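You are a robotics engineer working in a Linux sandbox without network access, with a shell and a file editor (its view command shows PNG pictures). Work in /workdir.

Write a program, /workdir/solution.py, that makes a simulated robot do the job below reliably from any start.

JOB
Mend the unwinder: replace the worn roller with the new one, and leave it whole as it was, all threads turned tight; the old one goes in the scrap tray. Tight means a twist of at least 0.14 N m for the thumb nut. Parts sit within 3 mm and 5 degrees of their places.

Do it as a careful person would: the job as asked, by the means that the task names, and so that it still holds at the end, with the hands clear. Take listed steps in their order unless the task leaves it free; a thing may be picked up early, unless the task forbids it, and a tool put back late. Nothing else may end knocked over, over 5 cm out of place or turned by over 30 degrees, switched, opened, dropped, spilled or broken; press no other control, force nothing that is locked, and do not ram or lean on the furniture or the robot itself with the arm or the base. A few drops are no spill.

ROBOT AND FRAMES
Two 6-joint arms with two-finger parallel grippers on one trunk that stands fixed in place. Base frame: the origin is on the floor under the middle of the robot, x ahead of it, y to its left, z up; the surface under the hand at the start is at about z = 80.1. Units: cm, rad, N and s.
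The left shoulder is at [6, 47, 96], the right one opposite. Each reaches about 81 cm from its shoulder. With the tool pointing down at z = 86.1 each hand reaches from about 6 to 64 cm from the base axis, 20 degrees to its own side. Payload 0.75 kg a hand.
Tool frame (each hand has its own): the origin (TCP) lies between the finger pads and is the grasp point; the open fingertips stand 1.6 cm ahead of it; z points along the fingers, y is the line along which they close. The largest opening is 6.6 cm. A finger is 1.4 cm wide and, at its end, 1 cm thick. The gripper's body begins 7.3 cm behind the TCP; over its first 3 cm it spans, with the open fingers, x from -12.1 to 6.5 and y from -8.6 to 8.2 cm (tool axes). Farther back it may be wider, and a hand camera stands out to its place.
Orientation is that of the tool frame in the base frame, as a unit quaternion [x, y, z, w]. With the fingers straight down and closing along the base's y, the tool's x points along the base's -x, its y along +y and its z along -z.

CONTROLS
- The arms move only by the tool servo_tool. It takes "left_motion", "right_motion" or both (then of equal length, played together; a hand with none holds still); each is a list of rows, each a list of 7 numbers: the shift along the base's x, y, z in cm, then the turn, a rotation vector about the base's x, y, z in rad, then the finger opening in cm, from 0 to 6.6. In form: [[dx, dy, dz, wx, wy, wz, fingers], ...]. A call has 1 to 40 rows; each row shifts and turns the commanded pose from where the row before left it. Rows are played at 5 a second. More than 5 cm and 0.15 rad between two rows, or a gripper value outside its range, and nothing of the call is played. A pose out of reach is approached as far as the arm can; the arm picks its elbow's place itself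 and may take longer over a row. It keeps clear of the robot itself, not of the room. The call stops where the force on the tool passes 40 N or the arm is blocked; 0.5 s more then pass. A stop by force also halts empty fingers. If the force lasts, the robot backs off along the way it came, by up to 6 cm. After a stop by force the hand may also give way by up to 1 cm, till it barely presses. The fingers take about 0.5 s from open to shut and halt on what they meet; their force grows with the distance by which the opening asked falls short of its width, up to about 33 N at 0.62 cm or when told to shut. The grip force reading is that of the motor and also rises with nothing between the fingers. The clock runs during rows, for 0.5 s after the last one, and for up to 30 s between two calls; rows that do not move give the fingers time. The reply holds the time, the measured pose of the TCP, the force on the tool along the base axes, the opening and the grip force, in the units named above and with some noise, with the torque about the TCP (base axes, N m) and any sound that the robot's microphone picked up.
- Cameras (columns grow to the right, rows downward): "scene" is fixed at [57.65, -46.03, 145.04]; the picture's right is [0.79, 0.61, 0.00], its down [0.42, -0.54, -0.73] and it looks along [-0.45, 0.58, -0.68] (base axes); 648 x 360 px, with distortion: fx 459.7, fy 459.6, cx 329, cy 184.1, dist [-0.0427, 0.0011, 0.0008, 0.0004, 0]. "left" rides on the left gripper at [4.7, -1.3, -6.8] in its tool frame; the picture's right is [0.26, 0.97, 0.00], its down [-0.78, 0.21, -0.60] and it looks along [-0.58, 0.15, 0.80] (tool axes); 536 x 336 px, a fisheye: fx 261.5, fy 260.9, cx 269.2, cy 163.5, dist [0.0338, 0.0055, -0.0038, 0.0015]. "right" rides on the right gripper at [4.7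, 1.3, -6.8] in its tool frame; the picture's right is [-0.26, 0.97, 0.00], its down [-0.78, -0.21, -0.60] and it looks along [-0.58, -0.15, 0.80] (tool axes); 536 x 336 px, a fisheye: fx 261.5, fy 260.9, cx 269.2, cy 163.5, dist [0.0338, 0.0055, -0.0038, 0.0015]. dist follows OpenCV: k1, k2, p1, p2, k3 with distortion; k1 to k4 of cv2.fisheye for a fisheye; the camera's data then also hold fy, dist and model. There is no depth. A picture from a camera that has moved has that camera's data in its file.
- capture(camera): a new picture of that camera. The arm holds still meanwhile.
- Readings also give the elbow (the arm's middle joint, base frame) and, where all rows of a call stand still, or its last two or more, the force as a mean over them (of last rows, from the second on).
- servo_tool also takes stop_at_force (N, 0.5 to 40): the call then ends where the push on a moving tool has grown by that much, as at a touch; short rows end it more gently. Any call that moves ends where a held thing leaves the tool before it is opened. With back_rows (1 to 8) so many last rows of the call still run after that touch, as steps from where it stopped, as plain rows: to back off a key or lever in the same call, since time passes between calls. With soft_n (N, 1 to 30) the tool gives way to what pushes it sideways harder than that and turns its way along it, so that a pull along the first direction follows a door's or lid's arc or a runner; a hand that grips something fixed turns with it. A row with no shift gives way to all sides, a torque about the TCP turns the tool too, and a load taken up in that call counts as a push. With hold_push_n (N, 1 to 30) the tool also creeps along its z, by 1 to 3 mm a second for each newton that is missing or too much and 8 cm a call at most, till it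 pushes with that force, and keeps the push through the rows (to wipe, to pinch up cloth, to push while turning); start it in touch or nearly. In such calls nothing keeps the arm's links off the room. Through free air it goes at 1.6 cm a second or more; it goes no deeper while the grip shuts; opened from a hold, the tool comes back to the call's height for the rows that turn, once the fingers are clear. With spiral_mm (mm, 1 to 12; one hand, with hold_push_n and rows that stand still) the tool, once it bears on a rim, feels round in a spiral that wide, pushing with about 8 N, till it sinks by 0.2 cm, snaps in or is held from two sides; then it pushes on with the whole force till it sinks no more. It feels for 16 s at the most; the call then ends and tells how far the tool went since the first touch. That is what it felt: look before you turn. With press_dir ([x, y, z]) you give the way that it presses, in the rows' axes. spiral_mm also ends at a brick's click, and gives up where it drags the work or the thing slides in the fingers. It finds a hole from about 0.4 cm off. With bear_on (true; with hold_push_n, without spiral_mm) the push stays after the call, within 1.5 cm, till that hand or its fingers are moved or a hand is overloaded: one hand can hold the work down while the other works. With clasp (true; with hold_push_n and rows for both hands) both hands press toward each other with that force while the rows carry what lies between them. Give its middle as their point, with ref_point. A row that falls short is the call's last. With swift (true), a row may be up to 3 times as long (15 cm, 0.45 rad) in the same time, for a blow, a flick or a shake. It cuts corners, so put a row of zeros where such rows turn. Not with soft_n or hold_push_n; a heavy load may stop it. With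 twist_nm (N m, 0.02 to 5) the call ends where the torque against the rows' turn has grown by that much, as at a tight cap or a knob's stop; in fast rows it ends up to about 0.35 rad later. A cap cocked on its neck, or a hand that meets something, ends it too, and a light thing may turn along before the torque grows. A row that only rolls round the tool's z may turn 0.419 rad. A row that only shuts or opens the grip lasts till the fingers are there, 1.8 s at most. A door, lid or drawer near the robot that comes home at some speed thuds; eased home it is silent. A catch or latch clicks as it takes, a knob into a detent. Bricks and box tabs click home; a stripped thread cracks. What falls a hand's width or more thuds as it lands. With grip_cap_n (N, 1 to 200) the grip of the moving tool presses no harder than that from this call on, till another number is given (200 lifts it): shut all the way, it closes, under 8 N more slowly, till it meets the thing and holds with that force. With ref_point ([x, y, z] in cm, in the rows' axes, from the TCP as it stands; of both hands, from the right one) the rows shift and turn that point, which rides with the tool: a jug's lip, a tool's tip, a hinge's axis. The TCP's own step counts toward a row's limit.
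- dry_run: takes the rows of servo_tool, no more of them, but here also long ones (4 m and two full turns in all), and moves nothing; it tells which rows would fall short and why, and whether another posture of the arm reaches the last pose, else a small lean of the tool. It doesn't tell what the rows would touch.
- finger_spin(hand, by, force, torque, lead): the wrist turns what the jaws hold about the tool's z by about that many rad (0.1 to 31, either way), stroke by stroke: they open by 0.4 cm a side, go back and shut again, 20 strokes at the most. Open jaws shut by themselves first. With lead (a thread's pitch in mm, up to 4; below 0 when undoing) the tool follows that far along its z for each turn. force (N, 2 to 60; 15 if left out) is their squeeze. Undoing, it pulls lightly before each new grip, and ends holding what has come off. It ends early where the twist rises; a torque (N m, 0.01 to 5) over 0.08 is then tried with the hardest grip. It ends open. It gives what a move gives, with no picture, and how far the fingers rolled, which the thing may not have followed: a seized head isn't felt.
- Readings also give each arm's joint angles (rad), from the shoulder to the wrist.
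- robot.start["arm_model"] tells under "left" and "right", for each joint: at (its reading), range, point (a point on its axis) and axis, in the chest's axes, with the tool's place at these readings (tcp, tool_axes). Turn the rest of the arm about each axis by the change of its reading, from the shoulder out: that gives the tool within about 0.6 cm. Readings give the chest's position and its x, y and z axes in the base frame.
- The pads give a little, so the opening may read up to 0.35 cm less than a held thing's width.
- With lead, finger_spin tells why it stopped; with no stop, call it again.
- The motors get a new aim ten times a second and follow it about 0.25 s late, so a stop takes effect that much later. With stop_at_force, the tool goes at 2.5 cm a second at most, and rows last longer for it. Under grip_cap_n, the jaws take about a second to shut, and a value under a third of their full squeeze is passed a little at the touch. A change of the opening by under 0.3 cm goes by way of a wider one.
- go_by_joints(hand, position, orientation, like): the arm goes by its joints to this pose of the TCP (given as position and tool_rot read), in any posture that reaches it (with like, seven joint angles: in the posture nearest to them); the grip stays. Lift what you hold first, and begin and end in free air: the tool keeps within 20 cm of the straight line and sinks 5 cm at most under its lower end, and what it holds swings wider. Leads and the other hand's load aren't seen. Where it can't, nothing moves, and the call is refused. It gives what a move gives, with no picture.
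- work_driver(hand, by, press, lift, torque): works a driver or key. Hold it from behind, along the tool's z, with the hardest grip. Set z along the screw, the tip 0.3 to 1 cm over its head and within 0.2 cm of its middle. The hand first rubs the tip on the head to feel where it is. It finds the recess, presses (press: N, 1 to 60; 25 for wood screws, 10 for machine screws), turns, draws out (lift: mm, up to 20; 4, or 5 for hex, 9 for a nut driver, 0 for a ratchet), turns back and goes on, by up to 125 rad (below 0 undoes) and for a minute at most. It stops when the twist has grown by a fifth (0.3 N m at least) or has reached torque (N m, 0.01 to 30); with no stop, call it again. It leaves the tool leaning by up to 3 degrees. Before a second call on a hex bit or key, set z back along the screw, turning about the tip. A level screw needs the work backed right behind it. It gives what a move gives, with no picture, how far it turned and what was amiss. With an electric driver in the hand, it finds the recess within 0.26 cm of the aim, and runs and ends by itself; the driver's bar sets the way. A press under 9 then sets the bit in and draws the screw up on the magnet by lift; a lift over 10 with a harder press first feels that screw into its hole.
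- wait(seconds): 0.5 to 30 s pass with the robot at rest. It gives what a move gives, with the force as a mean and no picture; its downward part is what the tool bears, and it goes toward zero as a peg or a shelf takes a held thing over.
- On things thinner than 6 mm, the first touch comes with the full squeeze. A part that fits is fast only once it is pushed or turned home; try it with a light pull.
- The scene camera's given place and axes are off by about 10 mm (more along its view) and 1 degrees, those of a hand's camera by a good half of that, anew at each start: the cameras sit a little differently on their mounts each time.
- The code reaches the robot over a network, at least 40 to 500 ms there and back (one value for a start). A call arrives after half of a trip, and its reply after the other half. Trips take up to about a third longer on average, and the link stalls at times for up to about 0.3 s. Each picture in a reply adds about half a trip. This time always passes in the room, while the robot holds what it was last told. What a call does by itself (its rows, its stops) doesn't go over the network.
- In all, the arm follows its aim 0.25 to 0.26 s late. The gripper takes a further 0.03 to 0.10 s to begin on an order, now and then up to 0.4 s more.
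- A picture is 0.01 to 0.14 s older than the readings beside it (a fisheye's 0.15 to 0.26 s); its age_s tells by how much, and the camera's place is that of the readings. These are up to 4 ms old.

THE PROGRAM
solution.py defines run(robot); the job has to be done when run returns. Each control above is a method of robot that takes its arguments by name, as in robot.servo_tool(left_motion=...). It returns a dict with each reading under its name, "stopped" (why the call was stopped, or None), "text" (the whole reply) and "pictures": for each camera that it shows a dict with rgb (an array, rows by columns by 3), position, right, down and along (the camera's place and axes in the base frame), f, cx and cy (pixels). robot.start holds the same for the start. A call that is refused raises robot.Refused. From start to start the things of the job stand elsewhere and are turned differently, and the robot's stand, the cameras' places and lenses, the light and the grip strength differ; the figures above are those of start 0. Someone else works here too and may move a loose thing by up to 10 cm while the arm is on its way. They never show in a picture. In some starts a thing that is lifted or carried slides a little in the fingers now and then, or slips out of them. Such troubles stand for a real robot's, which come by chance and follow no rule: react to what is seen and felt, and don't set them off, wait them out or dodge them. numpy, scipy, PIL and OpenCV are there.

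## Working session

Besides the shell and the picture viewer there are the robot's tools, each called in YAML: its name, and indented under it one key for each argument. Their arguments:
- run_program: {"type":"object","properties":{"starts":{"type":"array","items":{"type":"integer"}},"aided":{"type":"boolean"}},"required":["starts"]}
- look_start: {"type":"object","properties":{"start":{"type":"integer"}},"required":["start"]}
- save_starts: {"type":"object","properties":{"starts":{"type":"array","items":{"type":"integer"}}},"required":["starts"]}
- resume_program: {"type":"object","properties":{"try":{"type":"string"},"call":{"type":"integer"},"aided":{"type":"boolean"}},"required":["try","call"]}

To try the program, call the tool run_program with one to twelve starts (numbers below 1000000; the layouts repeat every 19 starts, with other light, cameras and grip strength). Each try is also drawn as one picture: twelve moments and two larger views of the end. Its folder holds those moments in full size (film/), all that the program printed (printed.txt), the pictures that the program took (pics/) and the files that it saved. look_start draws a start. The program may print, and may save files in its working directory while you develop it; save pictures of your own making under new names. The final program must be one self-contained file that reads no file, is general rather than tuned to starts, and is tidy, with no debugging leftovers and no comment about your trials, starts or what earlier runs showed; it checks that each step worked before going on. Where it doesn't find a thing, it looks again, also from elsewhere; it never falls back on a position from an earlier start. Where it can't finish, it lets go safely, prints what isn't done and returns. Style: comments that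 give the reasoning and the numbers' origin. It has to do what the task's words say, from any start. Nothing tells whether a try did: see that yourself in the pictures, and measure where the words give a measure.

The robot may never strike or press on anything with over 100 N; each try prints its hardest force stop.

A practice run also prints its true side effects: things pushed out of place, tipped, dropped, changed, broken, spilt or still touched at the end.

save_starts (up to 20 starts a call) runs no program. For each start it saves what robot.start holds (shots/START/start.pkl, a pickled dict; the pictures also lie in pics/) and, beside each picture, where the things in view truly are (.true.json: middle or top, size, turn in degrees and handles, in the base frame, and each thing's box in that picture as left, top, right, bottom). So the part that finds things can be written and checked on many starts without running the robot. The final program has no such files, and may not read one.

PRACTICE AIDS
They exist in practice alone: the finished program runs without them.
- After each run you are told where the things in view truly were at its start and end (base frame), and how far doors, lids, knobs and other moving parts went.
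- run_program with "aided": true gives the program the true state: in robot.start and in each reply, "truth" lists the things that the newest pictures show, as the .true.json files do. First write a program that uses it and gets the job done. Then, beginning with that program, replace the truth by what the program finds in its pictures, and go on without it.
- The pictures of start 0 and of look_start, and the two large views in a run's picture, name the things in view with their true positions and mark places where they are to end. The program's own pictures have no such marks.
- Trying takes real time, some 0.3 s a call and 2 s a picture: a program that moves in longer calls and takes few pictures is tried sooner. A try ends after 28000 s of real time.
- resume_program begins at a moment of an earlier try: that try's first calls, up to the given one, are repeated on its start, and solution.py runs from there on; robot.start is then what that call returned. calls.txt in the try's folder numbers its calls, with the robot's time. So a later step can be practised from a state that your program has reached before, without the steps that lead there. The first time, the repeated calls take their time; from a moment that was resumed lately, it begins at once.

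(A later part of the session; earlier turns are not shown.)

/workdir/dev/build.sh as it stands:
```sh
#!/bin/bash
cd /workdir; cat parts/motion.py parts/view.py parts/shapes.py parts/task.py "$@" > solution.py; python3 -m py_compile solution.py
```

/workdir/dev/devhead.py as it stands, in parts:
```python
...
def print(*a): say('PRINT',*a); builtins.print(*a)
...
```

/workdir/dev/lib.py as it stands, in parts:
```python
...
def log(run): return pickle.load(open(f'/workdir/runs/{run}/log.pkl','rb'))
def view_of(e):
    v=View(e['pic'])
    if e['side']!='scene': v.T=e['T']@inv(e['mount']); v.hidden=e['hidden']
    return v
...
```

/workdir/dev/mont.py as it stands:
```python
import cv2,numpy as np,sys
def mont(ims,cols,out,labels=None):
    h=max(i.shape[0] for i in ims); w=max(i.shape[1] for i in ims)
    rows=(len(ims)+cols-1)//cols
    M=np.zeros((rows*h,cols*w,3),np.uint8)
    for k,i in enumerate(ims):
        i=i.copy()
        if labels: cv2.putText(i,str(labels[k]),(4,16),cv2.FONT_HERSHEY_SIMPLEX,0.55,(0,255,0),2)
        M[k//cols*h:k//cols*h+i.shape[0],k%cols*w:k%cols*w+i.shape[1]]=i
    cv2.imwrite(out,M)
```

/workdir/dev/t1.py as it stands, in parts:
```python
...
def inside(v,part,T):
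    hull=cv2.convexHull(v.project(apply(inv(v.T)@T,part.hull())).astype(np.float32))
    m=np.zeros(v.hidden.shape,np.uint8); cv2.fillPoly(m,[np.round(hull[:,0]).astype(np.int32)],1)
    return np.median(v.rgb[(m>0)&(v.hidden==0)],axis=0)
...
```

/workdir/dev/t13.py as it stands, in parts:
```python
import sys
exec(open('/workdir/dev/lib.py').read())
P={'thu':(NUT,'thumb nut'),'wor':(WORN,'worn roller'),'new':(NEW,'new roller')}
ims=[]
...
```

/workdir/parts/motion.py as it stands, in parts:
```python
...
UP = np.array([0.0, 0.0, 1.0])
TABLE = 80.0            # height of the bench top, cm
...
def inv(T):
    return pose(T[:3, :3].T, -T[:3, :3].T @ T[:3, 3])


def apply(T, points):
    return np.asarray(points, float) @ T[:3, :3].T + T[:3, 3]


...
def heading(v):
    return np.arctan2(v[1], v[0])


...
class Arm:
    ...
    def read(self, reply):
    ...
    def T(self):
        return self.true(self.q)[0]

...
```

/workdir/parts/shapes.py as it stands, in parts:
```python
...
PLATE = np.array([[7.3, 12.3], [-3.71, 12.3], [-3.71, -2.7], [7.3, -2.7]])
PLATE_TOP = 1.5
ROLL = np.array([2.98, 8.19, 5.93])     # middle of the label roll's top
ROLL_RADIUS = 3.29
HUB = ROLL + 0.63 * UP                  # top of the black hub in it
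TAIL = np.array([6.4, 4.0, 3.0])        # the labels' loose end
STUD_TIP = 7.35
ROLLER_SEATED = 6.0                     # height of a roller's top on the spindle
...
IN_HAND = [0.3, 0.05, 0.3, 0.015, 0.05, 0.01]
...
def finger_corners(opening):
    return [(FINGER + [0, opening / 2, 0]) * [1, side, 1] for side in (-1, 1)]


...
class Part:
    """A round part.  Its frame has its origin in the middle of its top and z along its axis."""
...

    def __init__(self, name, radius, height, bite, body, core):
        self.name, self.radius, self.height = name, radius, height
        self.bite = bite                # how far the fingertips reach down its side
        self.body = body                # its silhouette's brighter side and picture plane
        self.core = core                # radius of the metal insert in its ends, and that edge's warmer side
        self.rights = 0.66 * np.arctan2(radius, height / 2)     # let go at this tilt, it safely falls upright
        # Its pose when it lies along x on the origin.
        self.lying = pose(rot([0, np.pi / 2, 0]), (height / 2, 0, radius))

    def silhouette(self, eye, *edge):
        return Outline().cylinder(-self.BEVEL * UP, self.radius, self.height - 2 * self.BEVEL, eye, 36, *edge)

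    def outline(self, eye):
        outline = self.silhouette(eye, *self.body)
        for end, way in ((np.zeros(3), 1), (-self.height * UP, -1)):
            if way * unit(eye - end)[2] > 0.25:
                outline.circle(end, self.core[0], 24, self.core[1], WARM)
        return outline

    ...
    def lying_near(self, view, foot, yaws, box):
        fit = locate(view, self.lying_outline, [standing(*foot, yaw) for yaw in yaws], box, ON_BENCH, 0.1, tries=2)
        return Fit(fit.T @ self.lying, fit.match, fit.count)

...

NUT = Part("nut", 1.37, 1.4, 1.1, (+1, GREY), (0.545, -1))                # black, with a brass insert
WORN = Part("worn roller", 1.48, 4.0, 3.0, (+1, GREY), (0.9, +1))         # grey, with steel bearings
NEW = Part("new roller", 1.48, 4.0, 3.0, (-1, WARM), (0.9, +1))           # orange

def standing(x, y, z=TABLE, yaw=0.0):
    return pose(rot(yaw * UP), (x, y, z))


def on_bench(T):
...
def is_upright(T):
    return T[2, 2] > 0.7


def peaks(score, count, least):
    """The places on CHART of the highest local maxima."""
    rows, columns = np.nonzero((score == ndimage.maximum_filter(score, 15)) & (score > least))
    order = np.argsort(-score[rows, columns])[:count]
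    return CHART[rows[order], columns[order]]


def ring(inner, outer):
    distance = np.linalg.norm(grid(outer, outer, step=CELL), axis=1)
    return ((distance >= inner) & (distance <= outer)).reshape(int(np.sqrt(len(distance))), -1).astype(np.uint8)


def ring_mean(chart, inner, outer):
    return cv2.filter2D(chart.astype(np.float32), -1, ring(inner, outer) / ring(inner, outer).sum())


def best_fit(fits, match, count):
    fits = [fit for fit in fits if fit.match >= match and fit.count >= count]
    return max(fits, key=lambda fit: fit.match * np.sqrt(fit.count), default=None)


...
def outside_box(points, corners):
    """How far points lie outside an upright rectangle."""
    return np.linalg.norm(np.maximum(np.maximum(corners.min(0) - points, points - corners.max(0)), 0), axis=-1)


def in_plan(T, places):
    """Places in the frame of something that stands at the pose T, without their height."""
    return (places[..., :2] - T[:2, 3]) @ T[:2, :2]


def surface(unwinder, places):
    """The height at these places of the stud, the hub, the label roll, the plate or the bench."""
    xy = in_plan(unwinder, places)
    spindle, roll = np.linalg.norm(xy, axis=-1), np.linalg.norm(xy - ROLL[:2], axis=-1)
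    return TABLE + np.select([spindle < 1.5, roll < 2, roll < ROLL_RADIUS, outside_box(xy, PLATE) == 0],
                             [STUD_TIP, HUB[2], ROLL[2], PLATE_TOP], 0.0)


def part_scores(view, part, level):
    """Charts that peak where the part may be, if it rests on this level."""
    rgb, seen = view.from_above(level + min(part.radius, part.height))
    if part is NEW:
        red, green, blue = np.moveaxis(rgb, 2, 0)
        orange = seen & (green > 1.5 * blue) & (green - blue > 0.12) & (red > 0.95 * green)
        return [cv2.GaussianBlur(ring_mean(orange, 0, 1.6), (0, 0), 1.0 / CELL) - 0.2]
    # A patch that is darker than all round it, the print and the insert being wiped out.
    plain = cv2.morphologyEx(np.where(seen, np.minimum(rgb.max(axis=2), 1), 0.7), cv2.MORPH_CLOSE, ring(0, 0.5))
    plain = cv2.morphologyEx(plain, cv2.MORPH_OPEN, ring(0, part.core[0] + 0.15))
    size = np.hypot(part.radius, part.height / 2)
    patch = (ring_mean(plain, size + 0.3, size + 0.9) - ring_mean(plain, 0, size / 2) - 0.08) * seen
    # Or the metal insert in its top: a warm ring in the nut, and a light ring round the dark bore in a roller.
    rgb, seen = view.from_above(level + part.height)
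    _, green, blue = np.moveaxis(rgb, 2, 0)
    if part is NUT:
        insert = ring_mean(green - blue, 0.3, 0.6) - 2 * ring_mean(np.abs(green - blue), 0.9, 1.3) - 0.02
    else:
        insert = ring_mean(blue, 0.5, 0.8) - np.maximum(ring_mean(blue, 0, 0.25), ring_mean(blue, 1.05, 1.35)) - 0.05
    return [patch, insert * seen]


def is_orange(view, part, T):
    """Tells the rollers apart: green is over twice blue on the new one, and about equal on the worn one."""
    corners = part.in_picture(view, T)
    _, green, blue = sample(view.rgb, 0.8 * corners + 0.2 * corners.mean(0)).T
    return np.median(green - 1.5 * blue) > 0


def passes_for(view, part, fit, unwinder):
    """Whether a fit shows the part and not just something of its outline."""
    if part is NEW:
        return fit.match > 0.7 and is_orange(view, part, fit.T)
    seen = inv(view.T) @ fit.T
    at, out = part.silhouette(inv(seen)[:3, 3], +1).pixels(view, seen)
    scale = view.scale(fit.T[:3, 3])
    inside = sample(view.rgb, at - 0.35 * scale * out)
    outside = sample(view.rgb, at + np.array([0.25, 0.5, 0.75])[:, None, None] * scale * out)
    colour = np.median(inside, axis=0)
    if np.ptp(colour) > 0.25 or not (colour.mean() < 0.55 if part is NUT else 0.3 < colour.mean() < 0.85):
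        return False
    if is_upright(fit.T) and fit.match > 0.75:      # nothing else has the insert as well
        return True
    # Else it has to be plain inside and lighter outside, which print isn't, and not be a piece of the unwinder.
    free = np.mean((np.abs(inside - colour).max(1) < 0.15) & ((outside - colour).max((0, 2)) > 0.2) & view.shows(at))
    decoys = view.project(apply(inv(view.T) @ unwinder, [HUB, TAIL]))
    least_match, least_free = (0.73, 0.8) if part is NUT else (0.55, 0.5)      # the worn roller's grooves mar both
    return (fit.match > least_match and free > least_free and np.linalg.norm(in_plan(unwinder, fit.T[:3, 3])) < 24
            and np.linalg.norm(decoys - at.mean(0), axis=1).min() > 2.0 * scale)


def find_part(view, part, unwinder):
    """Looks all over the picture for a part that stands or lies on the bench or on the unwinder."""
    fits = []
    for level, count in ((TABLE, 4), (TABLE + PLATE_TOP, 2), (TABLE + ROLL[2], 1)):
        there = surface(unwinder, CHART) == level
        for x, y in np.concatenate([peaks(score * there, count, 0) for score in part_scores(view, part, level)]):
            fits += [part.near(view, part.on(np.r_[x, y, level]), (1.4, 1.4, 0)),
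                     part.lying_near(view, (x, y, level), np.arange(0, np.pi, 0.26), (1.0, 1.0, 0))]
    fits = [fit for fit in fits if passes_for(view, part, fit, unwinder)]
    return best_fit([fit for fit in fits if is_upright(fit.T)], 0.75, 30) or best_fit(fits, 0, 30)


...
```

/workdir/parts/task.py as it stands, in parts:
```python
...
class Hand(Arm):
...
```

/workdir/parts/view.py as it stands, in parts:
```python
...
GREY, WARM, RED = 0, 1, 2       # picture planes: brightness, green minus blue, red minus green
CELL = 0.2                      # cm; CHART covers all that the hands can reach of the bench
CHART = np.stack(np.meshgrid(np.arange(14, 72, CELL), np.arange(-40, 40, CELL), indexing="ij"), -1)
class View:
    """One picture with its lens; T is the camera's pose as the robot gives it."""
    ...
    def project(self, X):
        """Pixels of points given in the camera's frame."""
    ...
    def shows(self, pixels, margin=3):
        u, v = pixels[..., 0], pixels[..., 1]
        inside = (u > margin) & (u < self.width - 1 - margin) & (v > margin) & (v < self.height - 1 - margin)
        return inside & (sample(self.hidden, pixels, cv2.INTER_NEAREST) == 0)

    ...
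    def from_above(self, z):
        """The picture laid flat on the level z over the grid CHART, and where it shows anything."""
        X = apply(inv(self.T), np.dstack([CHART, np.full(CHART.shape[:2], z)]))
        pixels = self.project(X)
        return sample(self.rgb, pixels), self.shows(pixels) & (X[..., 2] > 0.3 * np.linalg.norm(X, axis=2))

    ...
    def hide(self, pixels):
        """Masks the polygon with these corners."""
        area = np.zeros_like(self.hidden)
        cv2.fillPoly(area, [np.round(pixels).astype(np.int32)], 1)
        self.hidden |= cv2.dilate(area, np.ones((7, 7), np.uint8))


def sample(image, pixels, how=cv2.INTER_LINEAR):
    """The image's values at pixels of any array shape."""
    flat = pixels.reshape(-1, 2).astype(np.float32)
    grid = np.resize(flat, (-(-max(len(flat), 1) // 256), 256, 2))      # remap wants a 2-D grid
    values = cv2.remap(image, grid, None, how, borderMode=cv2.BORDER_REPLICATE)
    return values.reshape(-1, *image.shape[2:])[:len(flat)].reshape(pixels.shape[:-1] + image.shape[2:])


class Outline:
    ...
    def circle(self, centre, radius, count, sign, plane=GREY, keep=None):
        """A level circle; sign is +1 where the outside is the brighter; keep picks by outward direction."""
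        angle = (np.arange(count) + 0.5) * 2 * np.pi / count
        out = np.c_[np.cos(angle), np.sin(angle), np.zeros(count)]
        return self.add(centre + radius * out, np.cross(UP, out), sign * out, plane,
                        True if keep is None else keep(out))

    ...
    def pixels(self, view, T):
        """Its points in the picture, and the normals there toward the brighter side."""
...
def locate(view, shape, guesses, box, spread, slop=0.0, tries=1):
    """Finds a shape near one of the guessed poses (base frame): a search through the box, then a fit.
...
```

View /workdir/view/a.png

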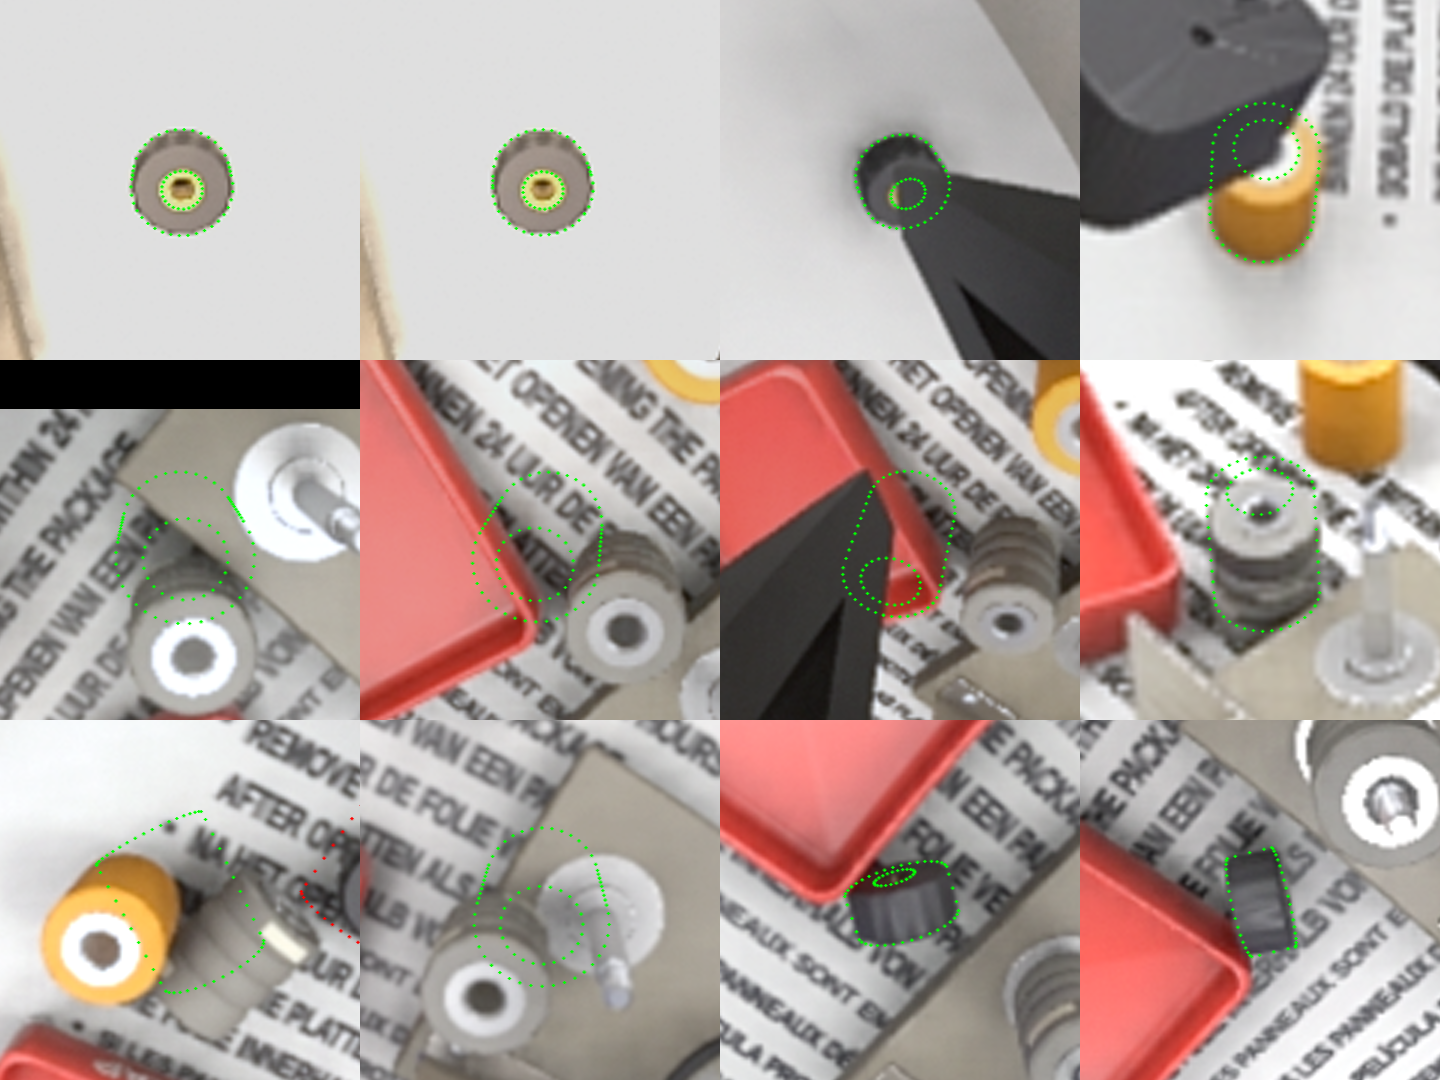

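```bash
cd /workdir; python3 - <<'E'
p='parts/shapes.py'; s=open(p).read()
def rep(a,b,n=1):
    global s
    assert s.count(a)==n,(a,s.count(a))
    s=s.replace(a,b)
rep("def __init__(self, name, radius, height, bite, body, core):","def __init__(self, name, radius, height, bite, body, rings):")
rep("        self.core = core                # radius of the metal insert in its ends, and that edge's warmer side\n","        self.rings = rings              # edges of the metal insert in its ends: radius, brighter side and plane\n")
rep("                outline.circle(end, self.core[0], 24, self.core[1], WARM)\n","                for radius, sign, plane in self.rings:\n                    outline.circle(end, radius, 24, sign, plane)\n")
i=s.index('NUT = Part('); j=s.index('\n\n\ndef standing')
s=s[:i]+'''# The nut is black with a brass insert; the rollers are grey and orange, with steel bearings.
NUT = Part("nut", 1.37, 1.4, 1.1, (+1, GREY), [(0.545, -1, WARM)])
WORN = Part("worn roller", 1.48, 4.0, 3.0, (+1, GREY), [(0.9, -1, GREY), (0.43, +1, GREY)])
NEW = Part("new roller", 1.48, 4.0, 3.0, (-1, WARM), [(0.9, +1, WARM)])'''+s[j:]
rep("part.core[0] + 0.15","part.rings[0][0] + 0.15")
rep('''    if np.ptp(colour) > 0.25 or not (colour.mean() < 0.55 if part is NUT else 0.3 < colour.mean() < 0.85):
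        return False
    if is_upright(fit.T) and fit.match > 0.75:      # nothing else has the insert as well
        return True
''','''    if np.ptp(colour) > 0.3:
        return False
    if is_upright(fit.T):       # nothing else has the insert as well
        return fit.match > (0.75 if part is NUT else 0.62)
''')
rep("# Else it has to be plain","# Lying, it has to be plain")
rep('''    return best_fit([fit for fit in fits if is_upright(fit.T)], 0.75, 30) or best_fit(fits, 0, 30)''','''    return best_fit([fit for fit in fits if is_upright(fit.T)], 0, 30) or best_fit(fits, 0, 30)''')
rep('''    for level, count in ((TABLE, 4), (TABLE + PLATE_TOP, 2), (TABLE + ROLL[2], 1)):
        there = surface(unwinder, CHART) == level
''','''    for level, count in ((TABLE, 6), (TABLE + PLATE_TOP, 2), (TABLE + ROLL[2], 1)):
        there = (surface(unwinder, CHART) == level) & (np.linalg.norm(in_plan(unwinder, CHART), axis=2) < 40)
''')
open(p,'w').write(s)
E
cat > dev/t14.py <<'E'
exec(open('/workdir/dev/lib.py').read())
# worn roller: in hand and on spindle, new rings against old
import copy
OLD=copy.copy(WORN); OLD.rings=[(0.9,1,WARM)]
for d in sorted(glob.glob('runs/021_*'))+sorted(glob.glob('runs/022_*')):
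    L=log(d.split('/')[-1]); a=[]; b=[]; c=[]
    for e in L:
        if e['side']=='scene': continue
        v=view_of(e); t=e['truth']
        if e['held']=='worn roller':
            h=Hand.__new__(Hand); v=View(e['pic']); v.T=e['T']@inv(e['mount']); share=np.linspace(0,1,12)[:,None]
            for near, far, inner, outer in finger_corners(e['opening']):
                outside = v.project(apply(e['mount'], near + 1.9 * share * (outer - near))); inside = v.project(apply(e['mount'], far + 1.3 * share * (inner - far))); beyond = outside[-1] + 30 * (outside[-1] - outside[-3])
                v.hide(np.r_[outside, [beyond, [beyond[0], 900], [inside[-1, 0], 900]], inside[::-1]])
            F=[locate(v,p.outline,[e['T']@e['grasp']],(0,0,0),IN_HAND,0.03) for p in (OLD,WORN)]; a.append([F[0].match,F[1].match,np.linalg.norm((F[0].T-F[1].T)[:3,3])])
        elif not e['held'] and 91.5<e['T'][2,3]<93.5 and np.linalg.norm((e['T']-e['unw'])[:2,3])<5 and np.linalg.norm(np.subtract(t['thumb nut']['centre'][:2],e['unw'][:2,3]))>3:
            on=np.linalg.norm(np.subtract(t['worn roller']['centre'],e['unw'][:3,3]+4*UP))<1.3
            top=e['unw'][:3,3]+6*UP; g=standing(*top,heading(top-v.T[:3,3]))
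            (b if on else c).append([locate(v,p.outline,[g],(0,0,.2),[0.02, 0.1, 0.5, 0.01, 0.01, 0.01],0.03).match for p in (OLD,WORN)])
    print(d[5:],'hand',a and np.min(a,0)[:2],a and np.max(a,0)[2].round(2),'on',b and np.min(b,0),'off',c and np.max(c,0))
E
export OMP_NUM_THREADS=1; python3 dev/t14.py;  python3 dev/t13.py 021_65:42:thu 022_87:31:wor 022_87:33:wor 022_87:35:wor 022_87:34:wor 022_87:41:wor 022_96:36:wor 022_96:34:wor 022_96:44:wor 022_95:24:thu 022_95:22:thu 022_91:58:wor
```

```text
021_start64 hand [0.76 0.63] 0.1 on [0.79 0.64] off [0.64 0.61]
021_start65 hand [0.8  0.71] 0.02 on [0.79 0.82] off [0.91 0.84]
021_start75 hand [0.85 0.65] 0.07 on [0.62 0.5 ] off [0.71 0.64]
021_start76 hand [0.57 0.59] 0.07 on [0.69 0.67] off [0.77 0.66]
021_start77 hand [0.63 0.47] 0.09 on [0.73 0.62] off [0.76 0.68]
021_start78 hand [0.7  0.61] 0.11 on [0.82 0.73] off [0.72 0.6 ]
021_start79 hand [0.7  0.59] 0.09 on [0.73 0.65] off [0.62 0.56]
021_start80 hand [0.76 0.78] 0.08 on [0.69 0.59] off [0.64 0.63]
021_start81 hand [0.76 0.73] 0.06 on [0.71 0.49] off [0.79 0.74]
021_start82 hand [0.8  0.68] 0.09 on [0.62 0.68] off [0.67 0.55]
021_start83 hand [0.72 0.57] 0.11 on [0.77 0.62] off [0.65 0.53]
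021_start86 hand [0.76 0.66] 0.09 on [0.74 0.59] off [0.65 0.55]
022_start87 hand [0.72 0.63] 0.09 on [0.78 0.63] off []
022_start88 hand [0.88 0.7 ] 0.0 on [0.1  0.22] off []
022_start89 hand [0.8  0.68] 0.06 on [0.72 0.58] off []
022_start90 hand [] [] on [] off []
022_start91 hand [0.67 0.51] 0.02 on [0.78 0.71] off []
022_start92 hand [0.69 0.58] 0.1 on [0.73 0.55] off []
022_start93 hand [0.82 0.66] 0.07 on [0.72 0.59] off []
022_start94 hand [0.77 0.64] 0.05 on [0.23 0.33] off []
022_start95 hand [0.67 0.56] 0.14 on [0.62 0.65] off []
022_start96 hand [0.65 0.66] 0.06 on [0.81 0.72] off []
021_65:42:thu 1.0 66 passes True peak dist [np.float64(27.7), np.float64(0.1)]
022_87:31:wor 0.83 102 passes True peak dist [np.float64(11.8), np.float64(0.2)]
022_87:33:wor 0.68 102 passes True peak dist [np.float64(11.7), np.float64(8.2)]
022_87:35:wor 0.52 91 passes False peak dist [np.float64(23.7), np.float64(3.2)]
022_87:34:wor 0.55 102 passes False peak dist [np.float64(0.4), np.float64(2.5)]
022_87:41:wor 0.66 102 passes True peak dist [np.float64(4.7), np.float64(4.2)]
022_96:36:wor 0.75 102 passes True peak dist [np.float64(1.3), np.float64(0.0)]
022_96:34:wor 0.8 102 passes True peak dist [np.float64(1.0), np.float64(0.0)]
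022_96:44:wor 0.73 102 passes True peak dist [np.float64(5.9), np.float64(0.1)]
022_95:24:thu 0.73 66 passes False peak dist [np.float64(12.5), np.float64(20.4)]
022_95:22:thu 0.76 42 passes False peak dist [np.float64(12.1), np.float64(20.3)]
022_91:58:wor 0.94 102 passes True peak dist [np.float64(7.8), np.float64(5.6)]
```

View /workdir/view/a.png

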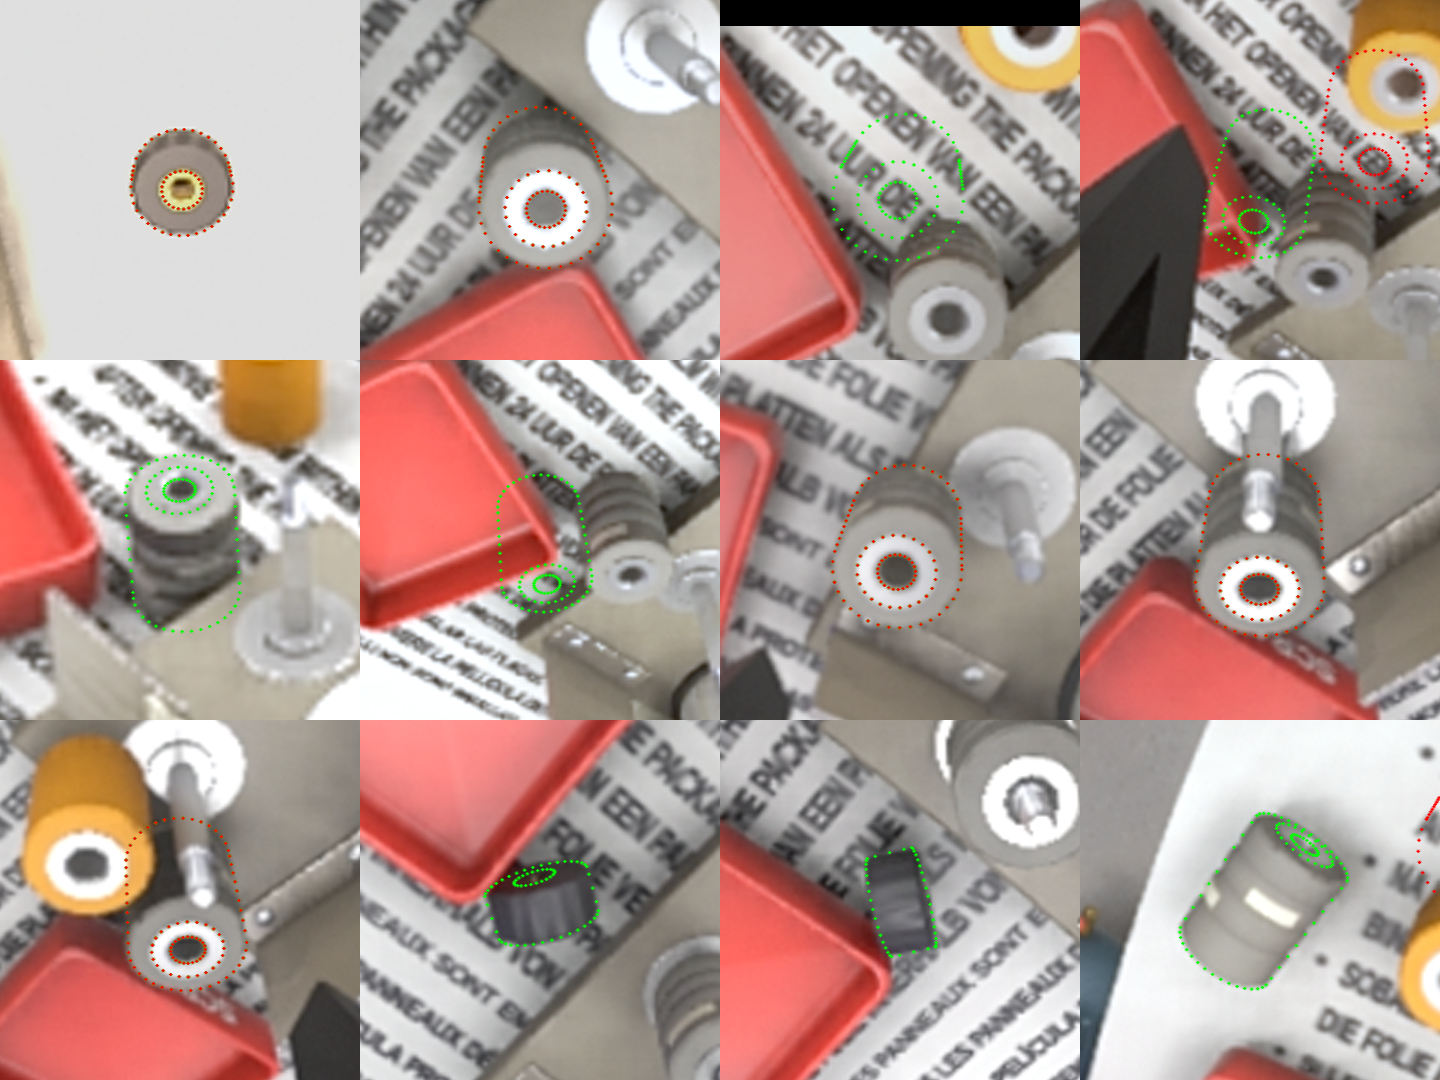

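```bash
cd /workdir; python3 - <<'E'
p='parts/shapes.py'; s=open(p).read()
def rep(a,b,n=1):
    global s
    assert s.count(a)==n,(a,s.count(a))
    s=s.replace(a,b)
rep("[(0.9, -1, GREY), (0.43, +1, GREY)]","[(0.9, +1, WARM), (0.43, +1, GREY)]")
rep('''        insert = ring_mean(blue, 0.5, 0.8) - np.maximum(ring_mean(blue, 0, 0.25), ring_mean(blue, 1.05, 1.35)) - 0.05
''','''        uneven = sum(np.sqrt(np.abs(ring_mean(blue ** 2, *radii) - ring_mean(blue, *radii) ** 2))
                     for radii in ((0.55, 0.75), (1.05, 1.3)))
        insert = np.minimum(ring_mean(blue, 0.55, 0.75) - ring_mean(blue, 0, 0.25), 0.3) - 2 * uneven
''')
open(p,'w').write(s)
E
cat > dev/t15.py <<'E'
import sys
exec(open('/workdir/dev/lib.py').read())
P={'thu':(NUT,'thumb nut'),'wor':(WORN,'worn roller'),'new':(NEW,'new roller')}
for a in sys.argv[1:]:
    run,i,p=a.split(':'); run=glob.glob(f'/workdir/runs/{run[:3]}_start{run[4:]}')[0].split('/')[-1]; L=log(run); i=int(i); e=L[i]; v=view_of(e); part,name=P[p]
    unw=[x['unw'] for x in L[:i+1] if 'unw' in x][-1]; t=e['truth'][name]; c=np.array(t['centre']); lev=float(surface(unw,c)); lev=lev if lev<85 else 81.5
    print(a,t['tilt'],lev,end=' ')
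    for s in part_scores(v,part,lev):
        s=np.where((surface(unw,CHART)==lev)&(np.linalg.norm(in_plan(unw,CHART),axis=2)<40),s,-1); pk=peaks(s,30,-0.3); d=np.linalg.norm(pk-c[:2],axis=1); val=sample(s.astype(np.float32),(pk[:,::-1]-CHART[0,0,::-1])/CELL)
        k=np.argmax(d<(4 if e['side']=='scene' else 2.2)); print('| rank',k,'d',d[k].round(1),'val',val[k].round(2),'top',val[:3],end=' ')
    print()
E
python3 dev/t15.py 022_87:{29,31,33,34,35,37,41}:wor 022_96:{32,34,36,38,42,44}:wor 022_91:{44,46,48,50,58}:wor 022_95:{19,21,22,23,24,26,33,35}:thu 022_92:{21,22,23}:thu; python3 dev/t14.py | cut -c1-100
```

```text
022_87:29:wor 0 80.0 | rank 0 d 1.7 val 0.34 top [0.34 0.28 0.27] | rank 0 d 1.8 val 0.05 top [ 0.05  0.   -0.  ] 
022_87:31:wor 0 80.0 | rank 0 d 11.6 val 0.3 top [0.3  0.25 0.25] | rank 0 d 23.4 val 0.17 top [0.17 0.11 0.11] 
022_87:33:wor 0 80.0 | rank 7 d 2.2 val 0.21 top [0.6  0.35 0.32] | rank 0 d 0.5 val 0.16 top [ 0.16 -0.   -0.  ] 
022_87:34:wor 0 80.0 | rank 0 d 1.7 val 0.34 top [0.34 0.27 0.27] | rank 0 d 1.8 val 0.05 top [ 0.05  0.   -0.  ] 
022_87:35:wor 0 80.0 | rank 0 d 21.6 val 0.62 top [0.62 0.6  0.27] | rank 0 d 1.0 val 0.2 top [0.2  0.14 0.12] 
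022_87:37:wor 0 80.0 | rank 0 d 1.6 val 0.35 top [0.35 0.27 0.27] | rank 0 d 1.8 val 0.05 top [ 0.05 -0.   -0.  ] 
022_87:41:wor 0 80.0 | rank 0 d 22.3 val 0.57 top [0.57 0.5  0.35] | rank 0 d 1.0 val 0.12 top [0.12 0.06 0.03] 
022_96:32:wor 0 81.5 | rank 0 d 0.7 val 0.36 top [0.36 0.13 0.06] | rank 0 d 0.3 val 0.03 top [ 0.03 -0.01 -0.02] 
022_96:34:wor 0 81.5 | rank 2 d 1.2 val 0.13 top [0.3  0.22 0.13] | rank 0 d 0.5 val 0.04 top [ 0.04 -0.   -0.  ] 
022_96:36:wor 0 81.5 | rank 2 d 1.5 val 0.09 top [0.55 0.27 0.09] | rank 0 d 1.0 val 0.03 top [ 0.03 -0.   -0.  ] 
022_96:38:wor 0 81.5 | rank 3 d 2.1 val 0.15 top [0.59 0.32 0.22] | rank 0 d 0.5 val 0.17 top [ 0.17 -0.01 -0.01] 
022_96:42:wor 0 81.5 | rank 0 d 0.8 val 0.3 top [0.3  0.15 0.13] | rank 4 d 0.3 val -0.02 top [-0.01 -0.01 -0.01] 
022_96:44:wor 0 81.5 | rank 4 d 0.8 val 0.14 top [0.57 0.2  0.2 ] | rank 0 d 3.4 val 0.11 top [ 0.11 -0.   -0.  ] 
022_91:44:wor 90 80.0 | rank 5 d 2.0 val 0.34 top [0.56 0.51 0.5 ] | rank 0 d 31.6 val 0.08 top [ 0.08  0.08 -0.  ] 
022_91:46:wor 90 80.0 | rank 0 d 35.4 val 0.29 top [0.29 0.27 0.26] | rank 0 d 14.1 val 0.16 top [ 0.16  0.07 -0.  ] 
022_91:48:wor 90 80.0 | rank 6 d 1.9 val 0.27 top [0.35 0.34 0.33] | rank 0 d 3.7 val 0.0 top [ 0. -0. -0.] 
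022_91:50:wor 90 80.0 | rank 3 d 2.0 val 0.3 top [0.39 0.36 0.31] | rank 0 d 38.8 val 0.03 top [ 0.03 -0.   -0.  ] 
022_91:58:wor 90 80.0 | rank 21 d 0.6 val 0.13 top [0.46 0.37 0.34] | rank 0 d 55.1 val -0.0 top [-0. -0. -0.] 
022_95:19:thu 90 80.0 | rank 2 d 1.0 val 0.29 top [0.39 0.29 0.29] | rank 0 d 20.6 val 0.06 top [0.06 0.01 0.01] 
022_95:21:thu 90 80.0 | rank 4 d 0.9 val 0.26 top [0.33 0.28 0.28] | rank 0 d 20.6 val 0.2 top [0.2  0.01 0.01] 
022_95:22:thu 90 80.0 | rank 4 d 0.9 val 0.28 top [0.33 0.33 0.32] | rank 0 d 20.6 val 0.21 top [0.21 0.02 0.02] 
022_95:23:thu 90 80.0 | rank 5 d 0.6 val 0.29 top [0.44 0.34 0.34] | rank 0 d 20.1 val 0.15 top [0.15 0.01 0.01] 
022_95:24:thu 90 80.0 | rank 5 d 0.7 val 0.29 top [0.39 0.34 0.34] | rank 0 d 20.5 val 0.15 top [0.15 0.04 0.03] 
022_95:26:thu 90 80.0 | rank 1 d 0.8 val 0.37 top [0.38 0.37 0.33] | rank 0 d 20.2 val 0.13 top [0.13 0.02 0.01] 
022_95:33:thu 90 80.0 | rank 3 d 1.1 val 0.25 top [0.33 0.29 0.28] | rank 0 d 20.2 val 0.35 top [0.35 0.03 0.02] 
022_95:35:thu 90 80.0 | rank 4 d 0.9 val 0.26 top [0.47 0.34 0.28] | rank 0 d 20.5 val 0.17 top [0.17 0.13 0.04] 
022_92:21:thu 90 80.0 | rank 0 d 0.8 val 0.54 top [0.54 0.49 0.31] | rank 0 d 24.7 val 0.07 top [0.07 0.02 0.01] 
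022_92:22:thu 90 80.0 | rank 0 d 0.7 val 0.47 top [0.47 0.33 0.32] | rank 0 d 23.4 val 0.05 top [ 0.05  0.   -0.  ] 
022_92:23:thu 90 80.0 | rank 0 d 0.3 val 0.47 top [0.47 0.33 0.22] | rank 0 d 32.8 val 0.14 top [ 0.14  0.06 -0.  ] 
021_start64 hand [0.76 0.65] 0.1 on [0.79 0.65] off [0.64 0.55]
021_start65 hand [0.8  0.71] 0.08 on [0.79 0.81] off [0.91 0.84]
021_start75 hand [0.85 0.74] 0.03 on [0.62 0.51] off [0.71 0.66]
021_start76 hand [0.57 0.47] 0.09 on [0.69 0.65] off [0.77 0.68]
021_start77 hand [0.63 0.49] 0.13 on [0.73 0.61] off [0.76 0.71]
021_start78 hand [0.7  0.56] 0.1 on [0.82 0.71] off [0.72 0.61]
021_start79 hand [0.7  0.56] 0.09 on [0.73 0.74] off [0.62 0.53]
021_start80 hand [0.76 0.7 ] 0.02 on [0.69 0.65] off [0.64 0.63]
021_start81 hand [0.76 0.71] 0.03 on [0.71 0.52] off [0.79 0.74]
021_start82 hand [0.8  0.71] 0.1 on [0.62 0.59] off [0.67 0.63]
021_start83 hand [0.72 0.57] 0.12 on [0.77 0.62] off [0.65 0.55]
021_start86 hand [0.76 0.64] 0.08 on [0.74 0.58] off [0.65 0.54]
022_start87 hand [0.72 0.56] 0.04 on [0.78 0.63] off []
022_start88 hand [0.88 0.69] 0.0 on [0.1  0.16] off []
022_start89 hand [0.8  0.66] 0.11 on [0.72 0.61] off []
022_start90 hand [] [] on [] off []
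022_start91 hand [0.67 0.52] 0.0 on [0.78 0.7 ] off []
022_start92 hand [0.69 0.59] 0.1 on [0.73 0.57] off []
022_start93 hand [0.82 0.66] 0.07 on [0.72 0.61] off []
022_start94 hand [0.77 0.65] 0.02 on [0.23 0.29] off []
022_start95 hand [0.67 0.49] 0.11 on [0.62 0.53] off []
022_start96 hand [0.65 0.61] 0.07 on [0.81 0.69] off []
```

```bash
cd /workdir; python3 - <<'E'
p='parts/shapes.py'; s=open(p).read()
def rep(a,b,n=1):
    global s
    assert s.count(a)==n,(a,s.count(a))
    s=s.replace(a,b)
rep("def __init__(self, name, radius, height, bite, body, rings):","def __init__(self, name, radius, height, bite, body, core):")
rep("        self.rings = rings              # edges of the metal insert in its ends: radius, brighter side and plane\n","        self.core = core                # radius of the metal insert in its ends, and that edge's warmer side\n")
rep("                for radius, sign, plane in self.rings:\n                    outline.circle(end, radius, 24, sign, plane)\n","                outline.circle(end, self.core[0], 24, self.core[1], WARM)\n")
rep("[(0.545, -1, WARM)]","(0.545, -1)"); rep("[(0.9, +1, WARM), (0.43, +1, GREY)]","(0.9, +1)"); rep("[(0.9, +1, WARM)]","(0.9, +1)")
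rep("part.rings[0][0] + 0.15","part.core[0] + 0.15")
rep('''    size = np.hypot(part.radius, part.height / 2)
    patch = (ring_mean(plain, size + 0.3, size + 0.9) - ring_mean(plain, 0, size / 2) - 0.08) * seen
''','''    patch = cv2.morphologyEx(plain, cv2.MORPH_BLACKHAT, ring(0, part.radius + 0.7))
    patch = ring_mean(patch * seen, 0, min(part.radius, part.height / 2) + 0.3) - 0.06
''')
open(p,'w').write(s)
E
python3 dev/t15.py 022_91:{44,45,46,47,48,50,54,55,57,58}:wor 022_95:{19,21,22,23,24,26,33,35}:thu 022_92:{21,22,23}:thu | cut -c1-75
```

```text
022_91:44:wor 90 80.0 | rank 3 d 1.5 val 0.31 top [0.64 0.61 0.48] | rank 0
022_91:45:wor 90 80.0 | rank 0 d 4.7 val 0.25 top [0.25 0.17 0.17] | rank 0
022_91:46:wor 90 80.0 | rank 0 d 4.6 val 0.31 top [0.31 0.3  0.18] | rank 0
022_91:47:wor 90 80.0 | rank 4 d 1.4 val 0.24 top [0.39 0.3  0.25] | rank 0
022_91:48:wor 90 80.0 | rank 0 d 30.9 val 0.34 top [0.34 0.3  0.29] | rank 
022_91:50:wor 90 80.0 | rank 2 d 1.8 val 0.29 top [0.44 0.33 0.29] | rank 0
022_91:54:wor 90 80.0 | rank 5 d 1.3 val 0.24 top [0.62 0.6  0.47] | rank 0
022_91:55:wor 90 80.0 | rank 4 d 2.0 val 0.15 top [0.29 0.16 0.16] | rank 0
022_91:57:wor 90 80.0 | rank 18 d 0.2 val 0.07 top [0.41 0.3  0.27] | rank 
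022_91:58:wor 90 80.0 | rank 9 d 0.2 val 0.19 top [0.32 0.31 0.26] | rank 0
022_95:19:thu 90 80.0 | rank 2 d 0.7 val 0.41 top [0.42 0.41 0.41] | rank 0
022_95:21:thu 90 80.0 | rank 6 d 0.5 val 0.29 top [0.46 0.41 0.39] | rank 0
022_95:22:thu 90 80.0 | rank 4 d 0.5 val 0.28 top [0.47 0.34 0.34] | rank 0
022_95:23:thu 90 80.0 | rank 9 d 0.5 val 0.23 top [0.53 0.51 0.42] | rank 0
022_95:24:thu 90 80.0 | rank 8 d 0.8 val 0.23 top [0.62 0.52 0.41] | rank 0
022_95:26:thu 90 80.0 | rank 6 d 0.7 val 0.32 top [0.52 0.4  0.39] | rank 0
022_95:33:thu 90 80.0 | rank 3 d 0.7 val 0.27 top [0.37 0.33 0.33] | rank 0
022_95:35:thu 90 80.0 | rank 5 d 0.2 val 0.24 top [0.59 0.4  0.37] | rank 0
022_92:21:thu 90 80.0 | rank 1 d 0.7 val 0.51 top [0.52 0.51 0.43] | rank 0
022_92:22:thu 90 80.0 | rank 0 d 0.4 val 0.51 top [0.51 0.45 0.44] | rank 0
022_92:23:thu 90 80.0 | rank 0 d 0.1 val 0.52 top [0.52 0.43 0.28] | rank 0
```

```bash
cd /workdir; python3 - <<'E'
p='parts/shapes.py'; s=open(p).read()
def rep(a,b,n=1):
    global s
    assert s.count(a)==n,(a,s.count(a))
    s=s.replace(a,b)
def between(a,b,new):
    global s
    i=s.index(a); j=s.index(b,i); s=s[:i]+new+s[j:]
rep('''TAIL = np.array([6.4, 4.0, 3.0])        # the labels' loose end
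''','''PEELER = np.array([[7.3, 5.5], [4.5, -2.7]])        # corners of the area of the peel plate and the labels' end
PEELER_TOP = 5.0
''')
between('def surface(','def part_scores','''def surface(unwinder, places):
    """The height at these places of the unwinder's pieces, or of the bench."""
    xy = in_plan(unwinder, places)
    spindle, roll = np.linalg.norm(xy, axis=-1), np.linalg.norm(xy - ROLL[:2], axis=-1)
    pieces = [spindle < 1.5, roll < 2, roll < ROLL_RADIUS, outside_box(xy, PEELER) == 0, outside_box(xy, PLATE) == 0]
    return TABLE + np.select(pieces, [STUD_TIP, HUB[2], ROLL[2], PEELER_TOP, PLATE_TOP], 0.0)


''')
between('def part_scores','def is_orange','''def body_chart(view, part, level):
    """A chart that peaks where the part's body may be, if it rests on this level."""
    rgb, seen = view.from_above(level + min(part.radius, part.height))
    if part is NEW:
        red, green, blue = np.moveaxis(rgb, 2, 0)
        orange = seen & (green > 1.5 * blue) & (green - blue > 0.12) & (red > 0.95 * green)
        return cv2.GaussianBlur(ring_mean(orange, 0, 1.6), (0, 0), 1.0 / CELL) - 0.2
    # A patch of its size that is darker than all round it, the print and the insert being wiped out.
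    plain = cv2.morphologyEx(np.where(seen, np.minimum(rgb.max(axis=2), 1), 0.7), cv2.MORPH_CLOSE, ring(0, 0.5))
    plain = cv2.morphologyEx(plain, cv2.MORPH_OPEN, ring(0, part.core[0] + 0.15))
    patch = cv2.morphologyEx(plain, cv2.MORPH_BLACKHAT, ring(0, part.radius + 0.7))
    return ring_mean(patch * seen, 0, min(part.radius, part.height / 2) + 0.3) - 0.06


def insert_chart(view, part, level):
    """A chart that peaks where the insert in the part's top may be, if it stands on this level."""
    rgb, seen = view.from_above(level + part.height)
    _, green, blue = np.moveaxis(rgb, 2, 0)
    if part is NUT:         # a warm ring on black
        return seen * (ring_mean(green - blue, 0.3, 0.6) - 2 * ring_mean(np.abs(green - blue), 0.9, 1.3) - 0.02)
    # A dark bore in two even rings, of steel and of rubber.
    uneven = sum(np.sqrt(np.abs(ring_mean(blue ** 2, *radii) - ring_mean(blue, *radii) ** 2))
                 for radii in ((0.55, 0.75), (1.05, 1.3)))
    return seen * (np.minimum(ring_mean(blue, 0.55, 0.75) - ring_mean(blue, 0, 0.25), 0.4) - 1.5 * uneven - 0.03)


''')
between('def passes_for','Thing = ','''def lies_there(view, part, fit, unwinder):
    """Whether a fit on its side is the part.  Print has that outline too, but isn't plain inside and lighter outside."""
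    seen = inv(view.T) @ fit.T
    at, out = part.silhouette(inv(seen)[:3, 3], +1).pixels(view, seen)
    scale = view.scale(fit.T[:3, 3])
    inside = sample(view.rgb, at - 0.35 * scale * out)
    outside = sample(view.rgb, at + np.array([0.25, 0.5, 0.75])[:, None, None] * scale * out)
    colour = np.median(inside, axis=0)
    free = np.mean((np.abs(inside - colour).max(1) < 0.15) & ((outside - colour).max((0, 2)) > 0.2) & view.shows(at))
    # The hub and the peel plate are plain and dark as well.
    decoys = view.project(apply(inv(view.T) @ unwinder, [HUB] + [(6.5, y, 3.0) for y in (-1.5, 1.5, 4.5)]))
    return (np.linalg.norm(decoys - at.mean(0), axis=1).min() > 2.0 * scale and np.ptp(colour) < 0.25
            and fit.match + free > (1.55 if part is NUT else 1.25) and free > 0.5)     # grooves mar the worn roller's edge


def find_part(view, part, unwinder):
    """Looks all over the picture for a part that stands, or else lies, on the bench or on the unwinder."""
    def places(chart, count, reach):
        for level, share in ((TABLE, 1), (TABLE + PLATE_TOP, 0.3), (TABLE + ROLL[2], 0.1)):
            there = (surface(unwinder, CHART) == level) & (np.linalg.norm(in_plan(unwinder, CHART), axis=2) < reach)
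            for x, y in peaks(chart(view, part, level) * there, int(np.ceil(share * count)), 0):
                yield np.array([x, y, level])

    def right_colour(fits):
        return [fit for fit in fits if is_orange(view, part, fit.T) == (part is NEW)]

    fits = [part.near(view, part.on(foot), (0.2, 0.2, 0)) for foot in places(insert_chart, 3, 45)]
    if part is not WORN:        # its grey outline alone would lock on to print
        fits += [part.near(view, part.on(foot), (1.4, 1.4, 0)) for foot in places(body_chart, 4, 45)]
    fit = best_fit(right_colour(fits), 0.45 if part is WORN else 0.74, 30)
    if fit:
        return fit
    fits = [part.lying_near(view, foot, np.arange(0, np.pi, 0.26), (1.0, 1.0, 0)) for foot in places(body_chart, 10, 27)]
    return best_fit([fit for fit in right_colour(fits) if part is NEW or lies_there(view, part, fit, unwinder)], 0.68, 30)


''')
open(p,'w').write(s)
E
export OMP_NUM_THREADS=1; time (python3 dev/t12.py $(cd runs; ls -d 022_*) > /tmp/a.log 2>&1 &  python3 dev/t12.py $(cd runs; ls -d 021_*) > /tmp/b.log 2>&1; wait); cat /tmp/a.log /tmp/b.log | sed -E 's/[0-9]+[lr]:[a-z]+ l[-0-9.]+ sw[-0-9.]+ at\[[^]]*\]/s/g'
```

```text
022_start87 . 21l:wor FALSE(off) d23 up0 m0.76 24r:thu FALSE d32 up0 m0.83 . s s s s s . s .
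022_start88 . . x . s
022_start89 s 21l:wor FALSE(off) d6 up1 m0.47 . 24r:wor FALSE(off) d35 up1 m0.54 . . . . .
022_start90
022_start91 s 44s:wor FALSE(vis) d39 up1 m0.49 s 46l:wor FALSE(vis) d3 up1 m0.95 46l:new MISS(t0 z82.0) s 48r:wor MISS(t90 z81.5) s 49s:wor MISS(t90 z81.5) s 50r:wor MISS(t90 z81.5) s 54s:wor FALSE(vis) d42 up1 m0.47 s 56l:wor MISS(t90 z81.5) s s s .
022_start92 21s:thu FALSE(vis) d17 up0 m0.81 s 24s:thu FALSE(vis) d17 up0 m0.81 30s:thu MISS(t90 z81.4) 44s:thu MISS(t90 z81.4) . 49s:thu MISS(t90 z81.4)
022_start93 . . s . s
022_start94 . 36r:thu FALSE d33 up0 m0.83 . . .
022_start95 19s:thu MISS(t90 z81.4) 22l:thu MISS(t90 z81.4) 24r:thu MISS(t90 z81.4) s 25s:thu MISS(t90 z81.4) 26r:thu MISS(t90 z81.4) s 31s:thu MISS(t90 z81.4) 33l:thu MISS(t90 z81.4) s s 37r:thu MISS(t90 z81.4) s 45s:thu FALSE(vis) d7 up0 m0.86 . 48s:thu MISS(t90 z81.4) . .
022_start96 s s 27r:wor FALSE(off) d33 up1 m0.46 s s s s s 42s:new MISS(t0 z83.6) 44l:wor MISS(t0 z83.6) s 46r:wor MISS(t0 z83.6) .
021_start64 . s
021_start65 . . 42l:wor FALSE(off) d19 up1 m0.54 .
021_start75 s .
021_start76 s . s . .
021_start77 24r:thu FALSE d2 up1 m1.00 s . .
021_start78 . .
021_start79 24r:thu FALSE d32 up0 m0.81 . .
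021_start80 s .
021_start81 . .
021_start82 21s:new MISS(t0 z82.0) 33s:new MISS(t0 z82.0) s .
021_start83 s s 47r:thu MISS(t0 z80.7) .
021_start86 s .
real	3m6.824s
user	4m35.672s
sys	0m1.611s
```

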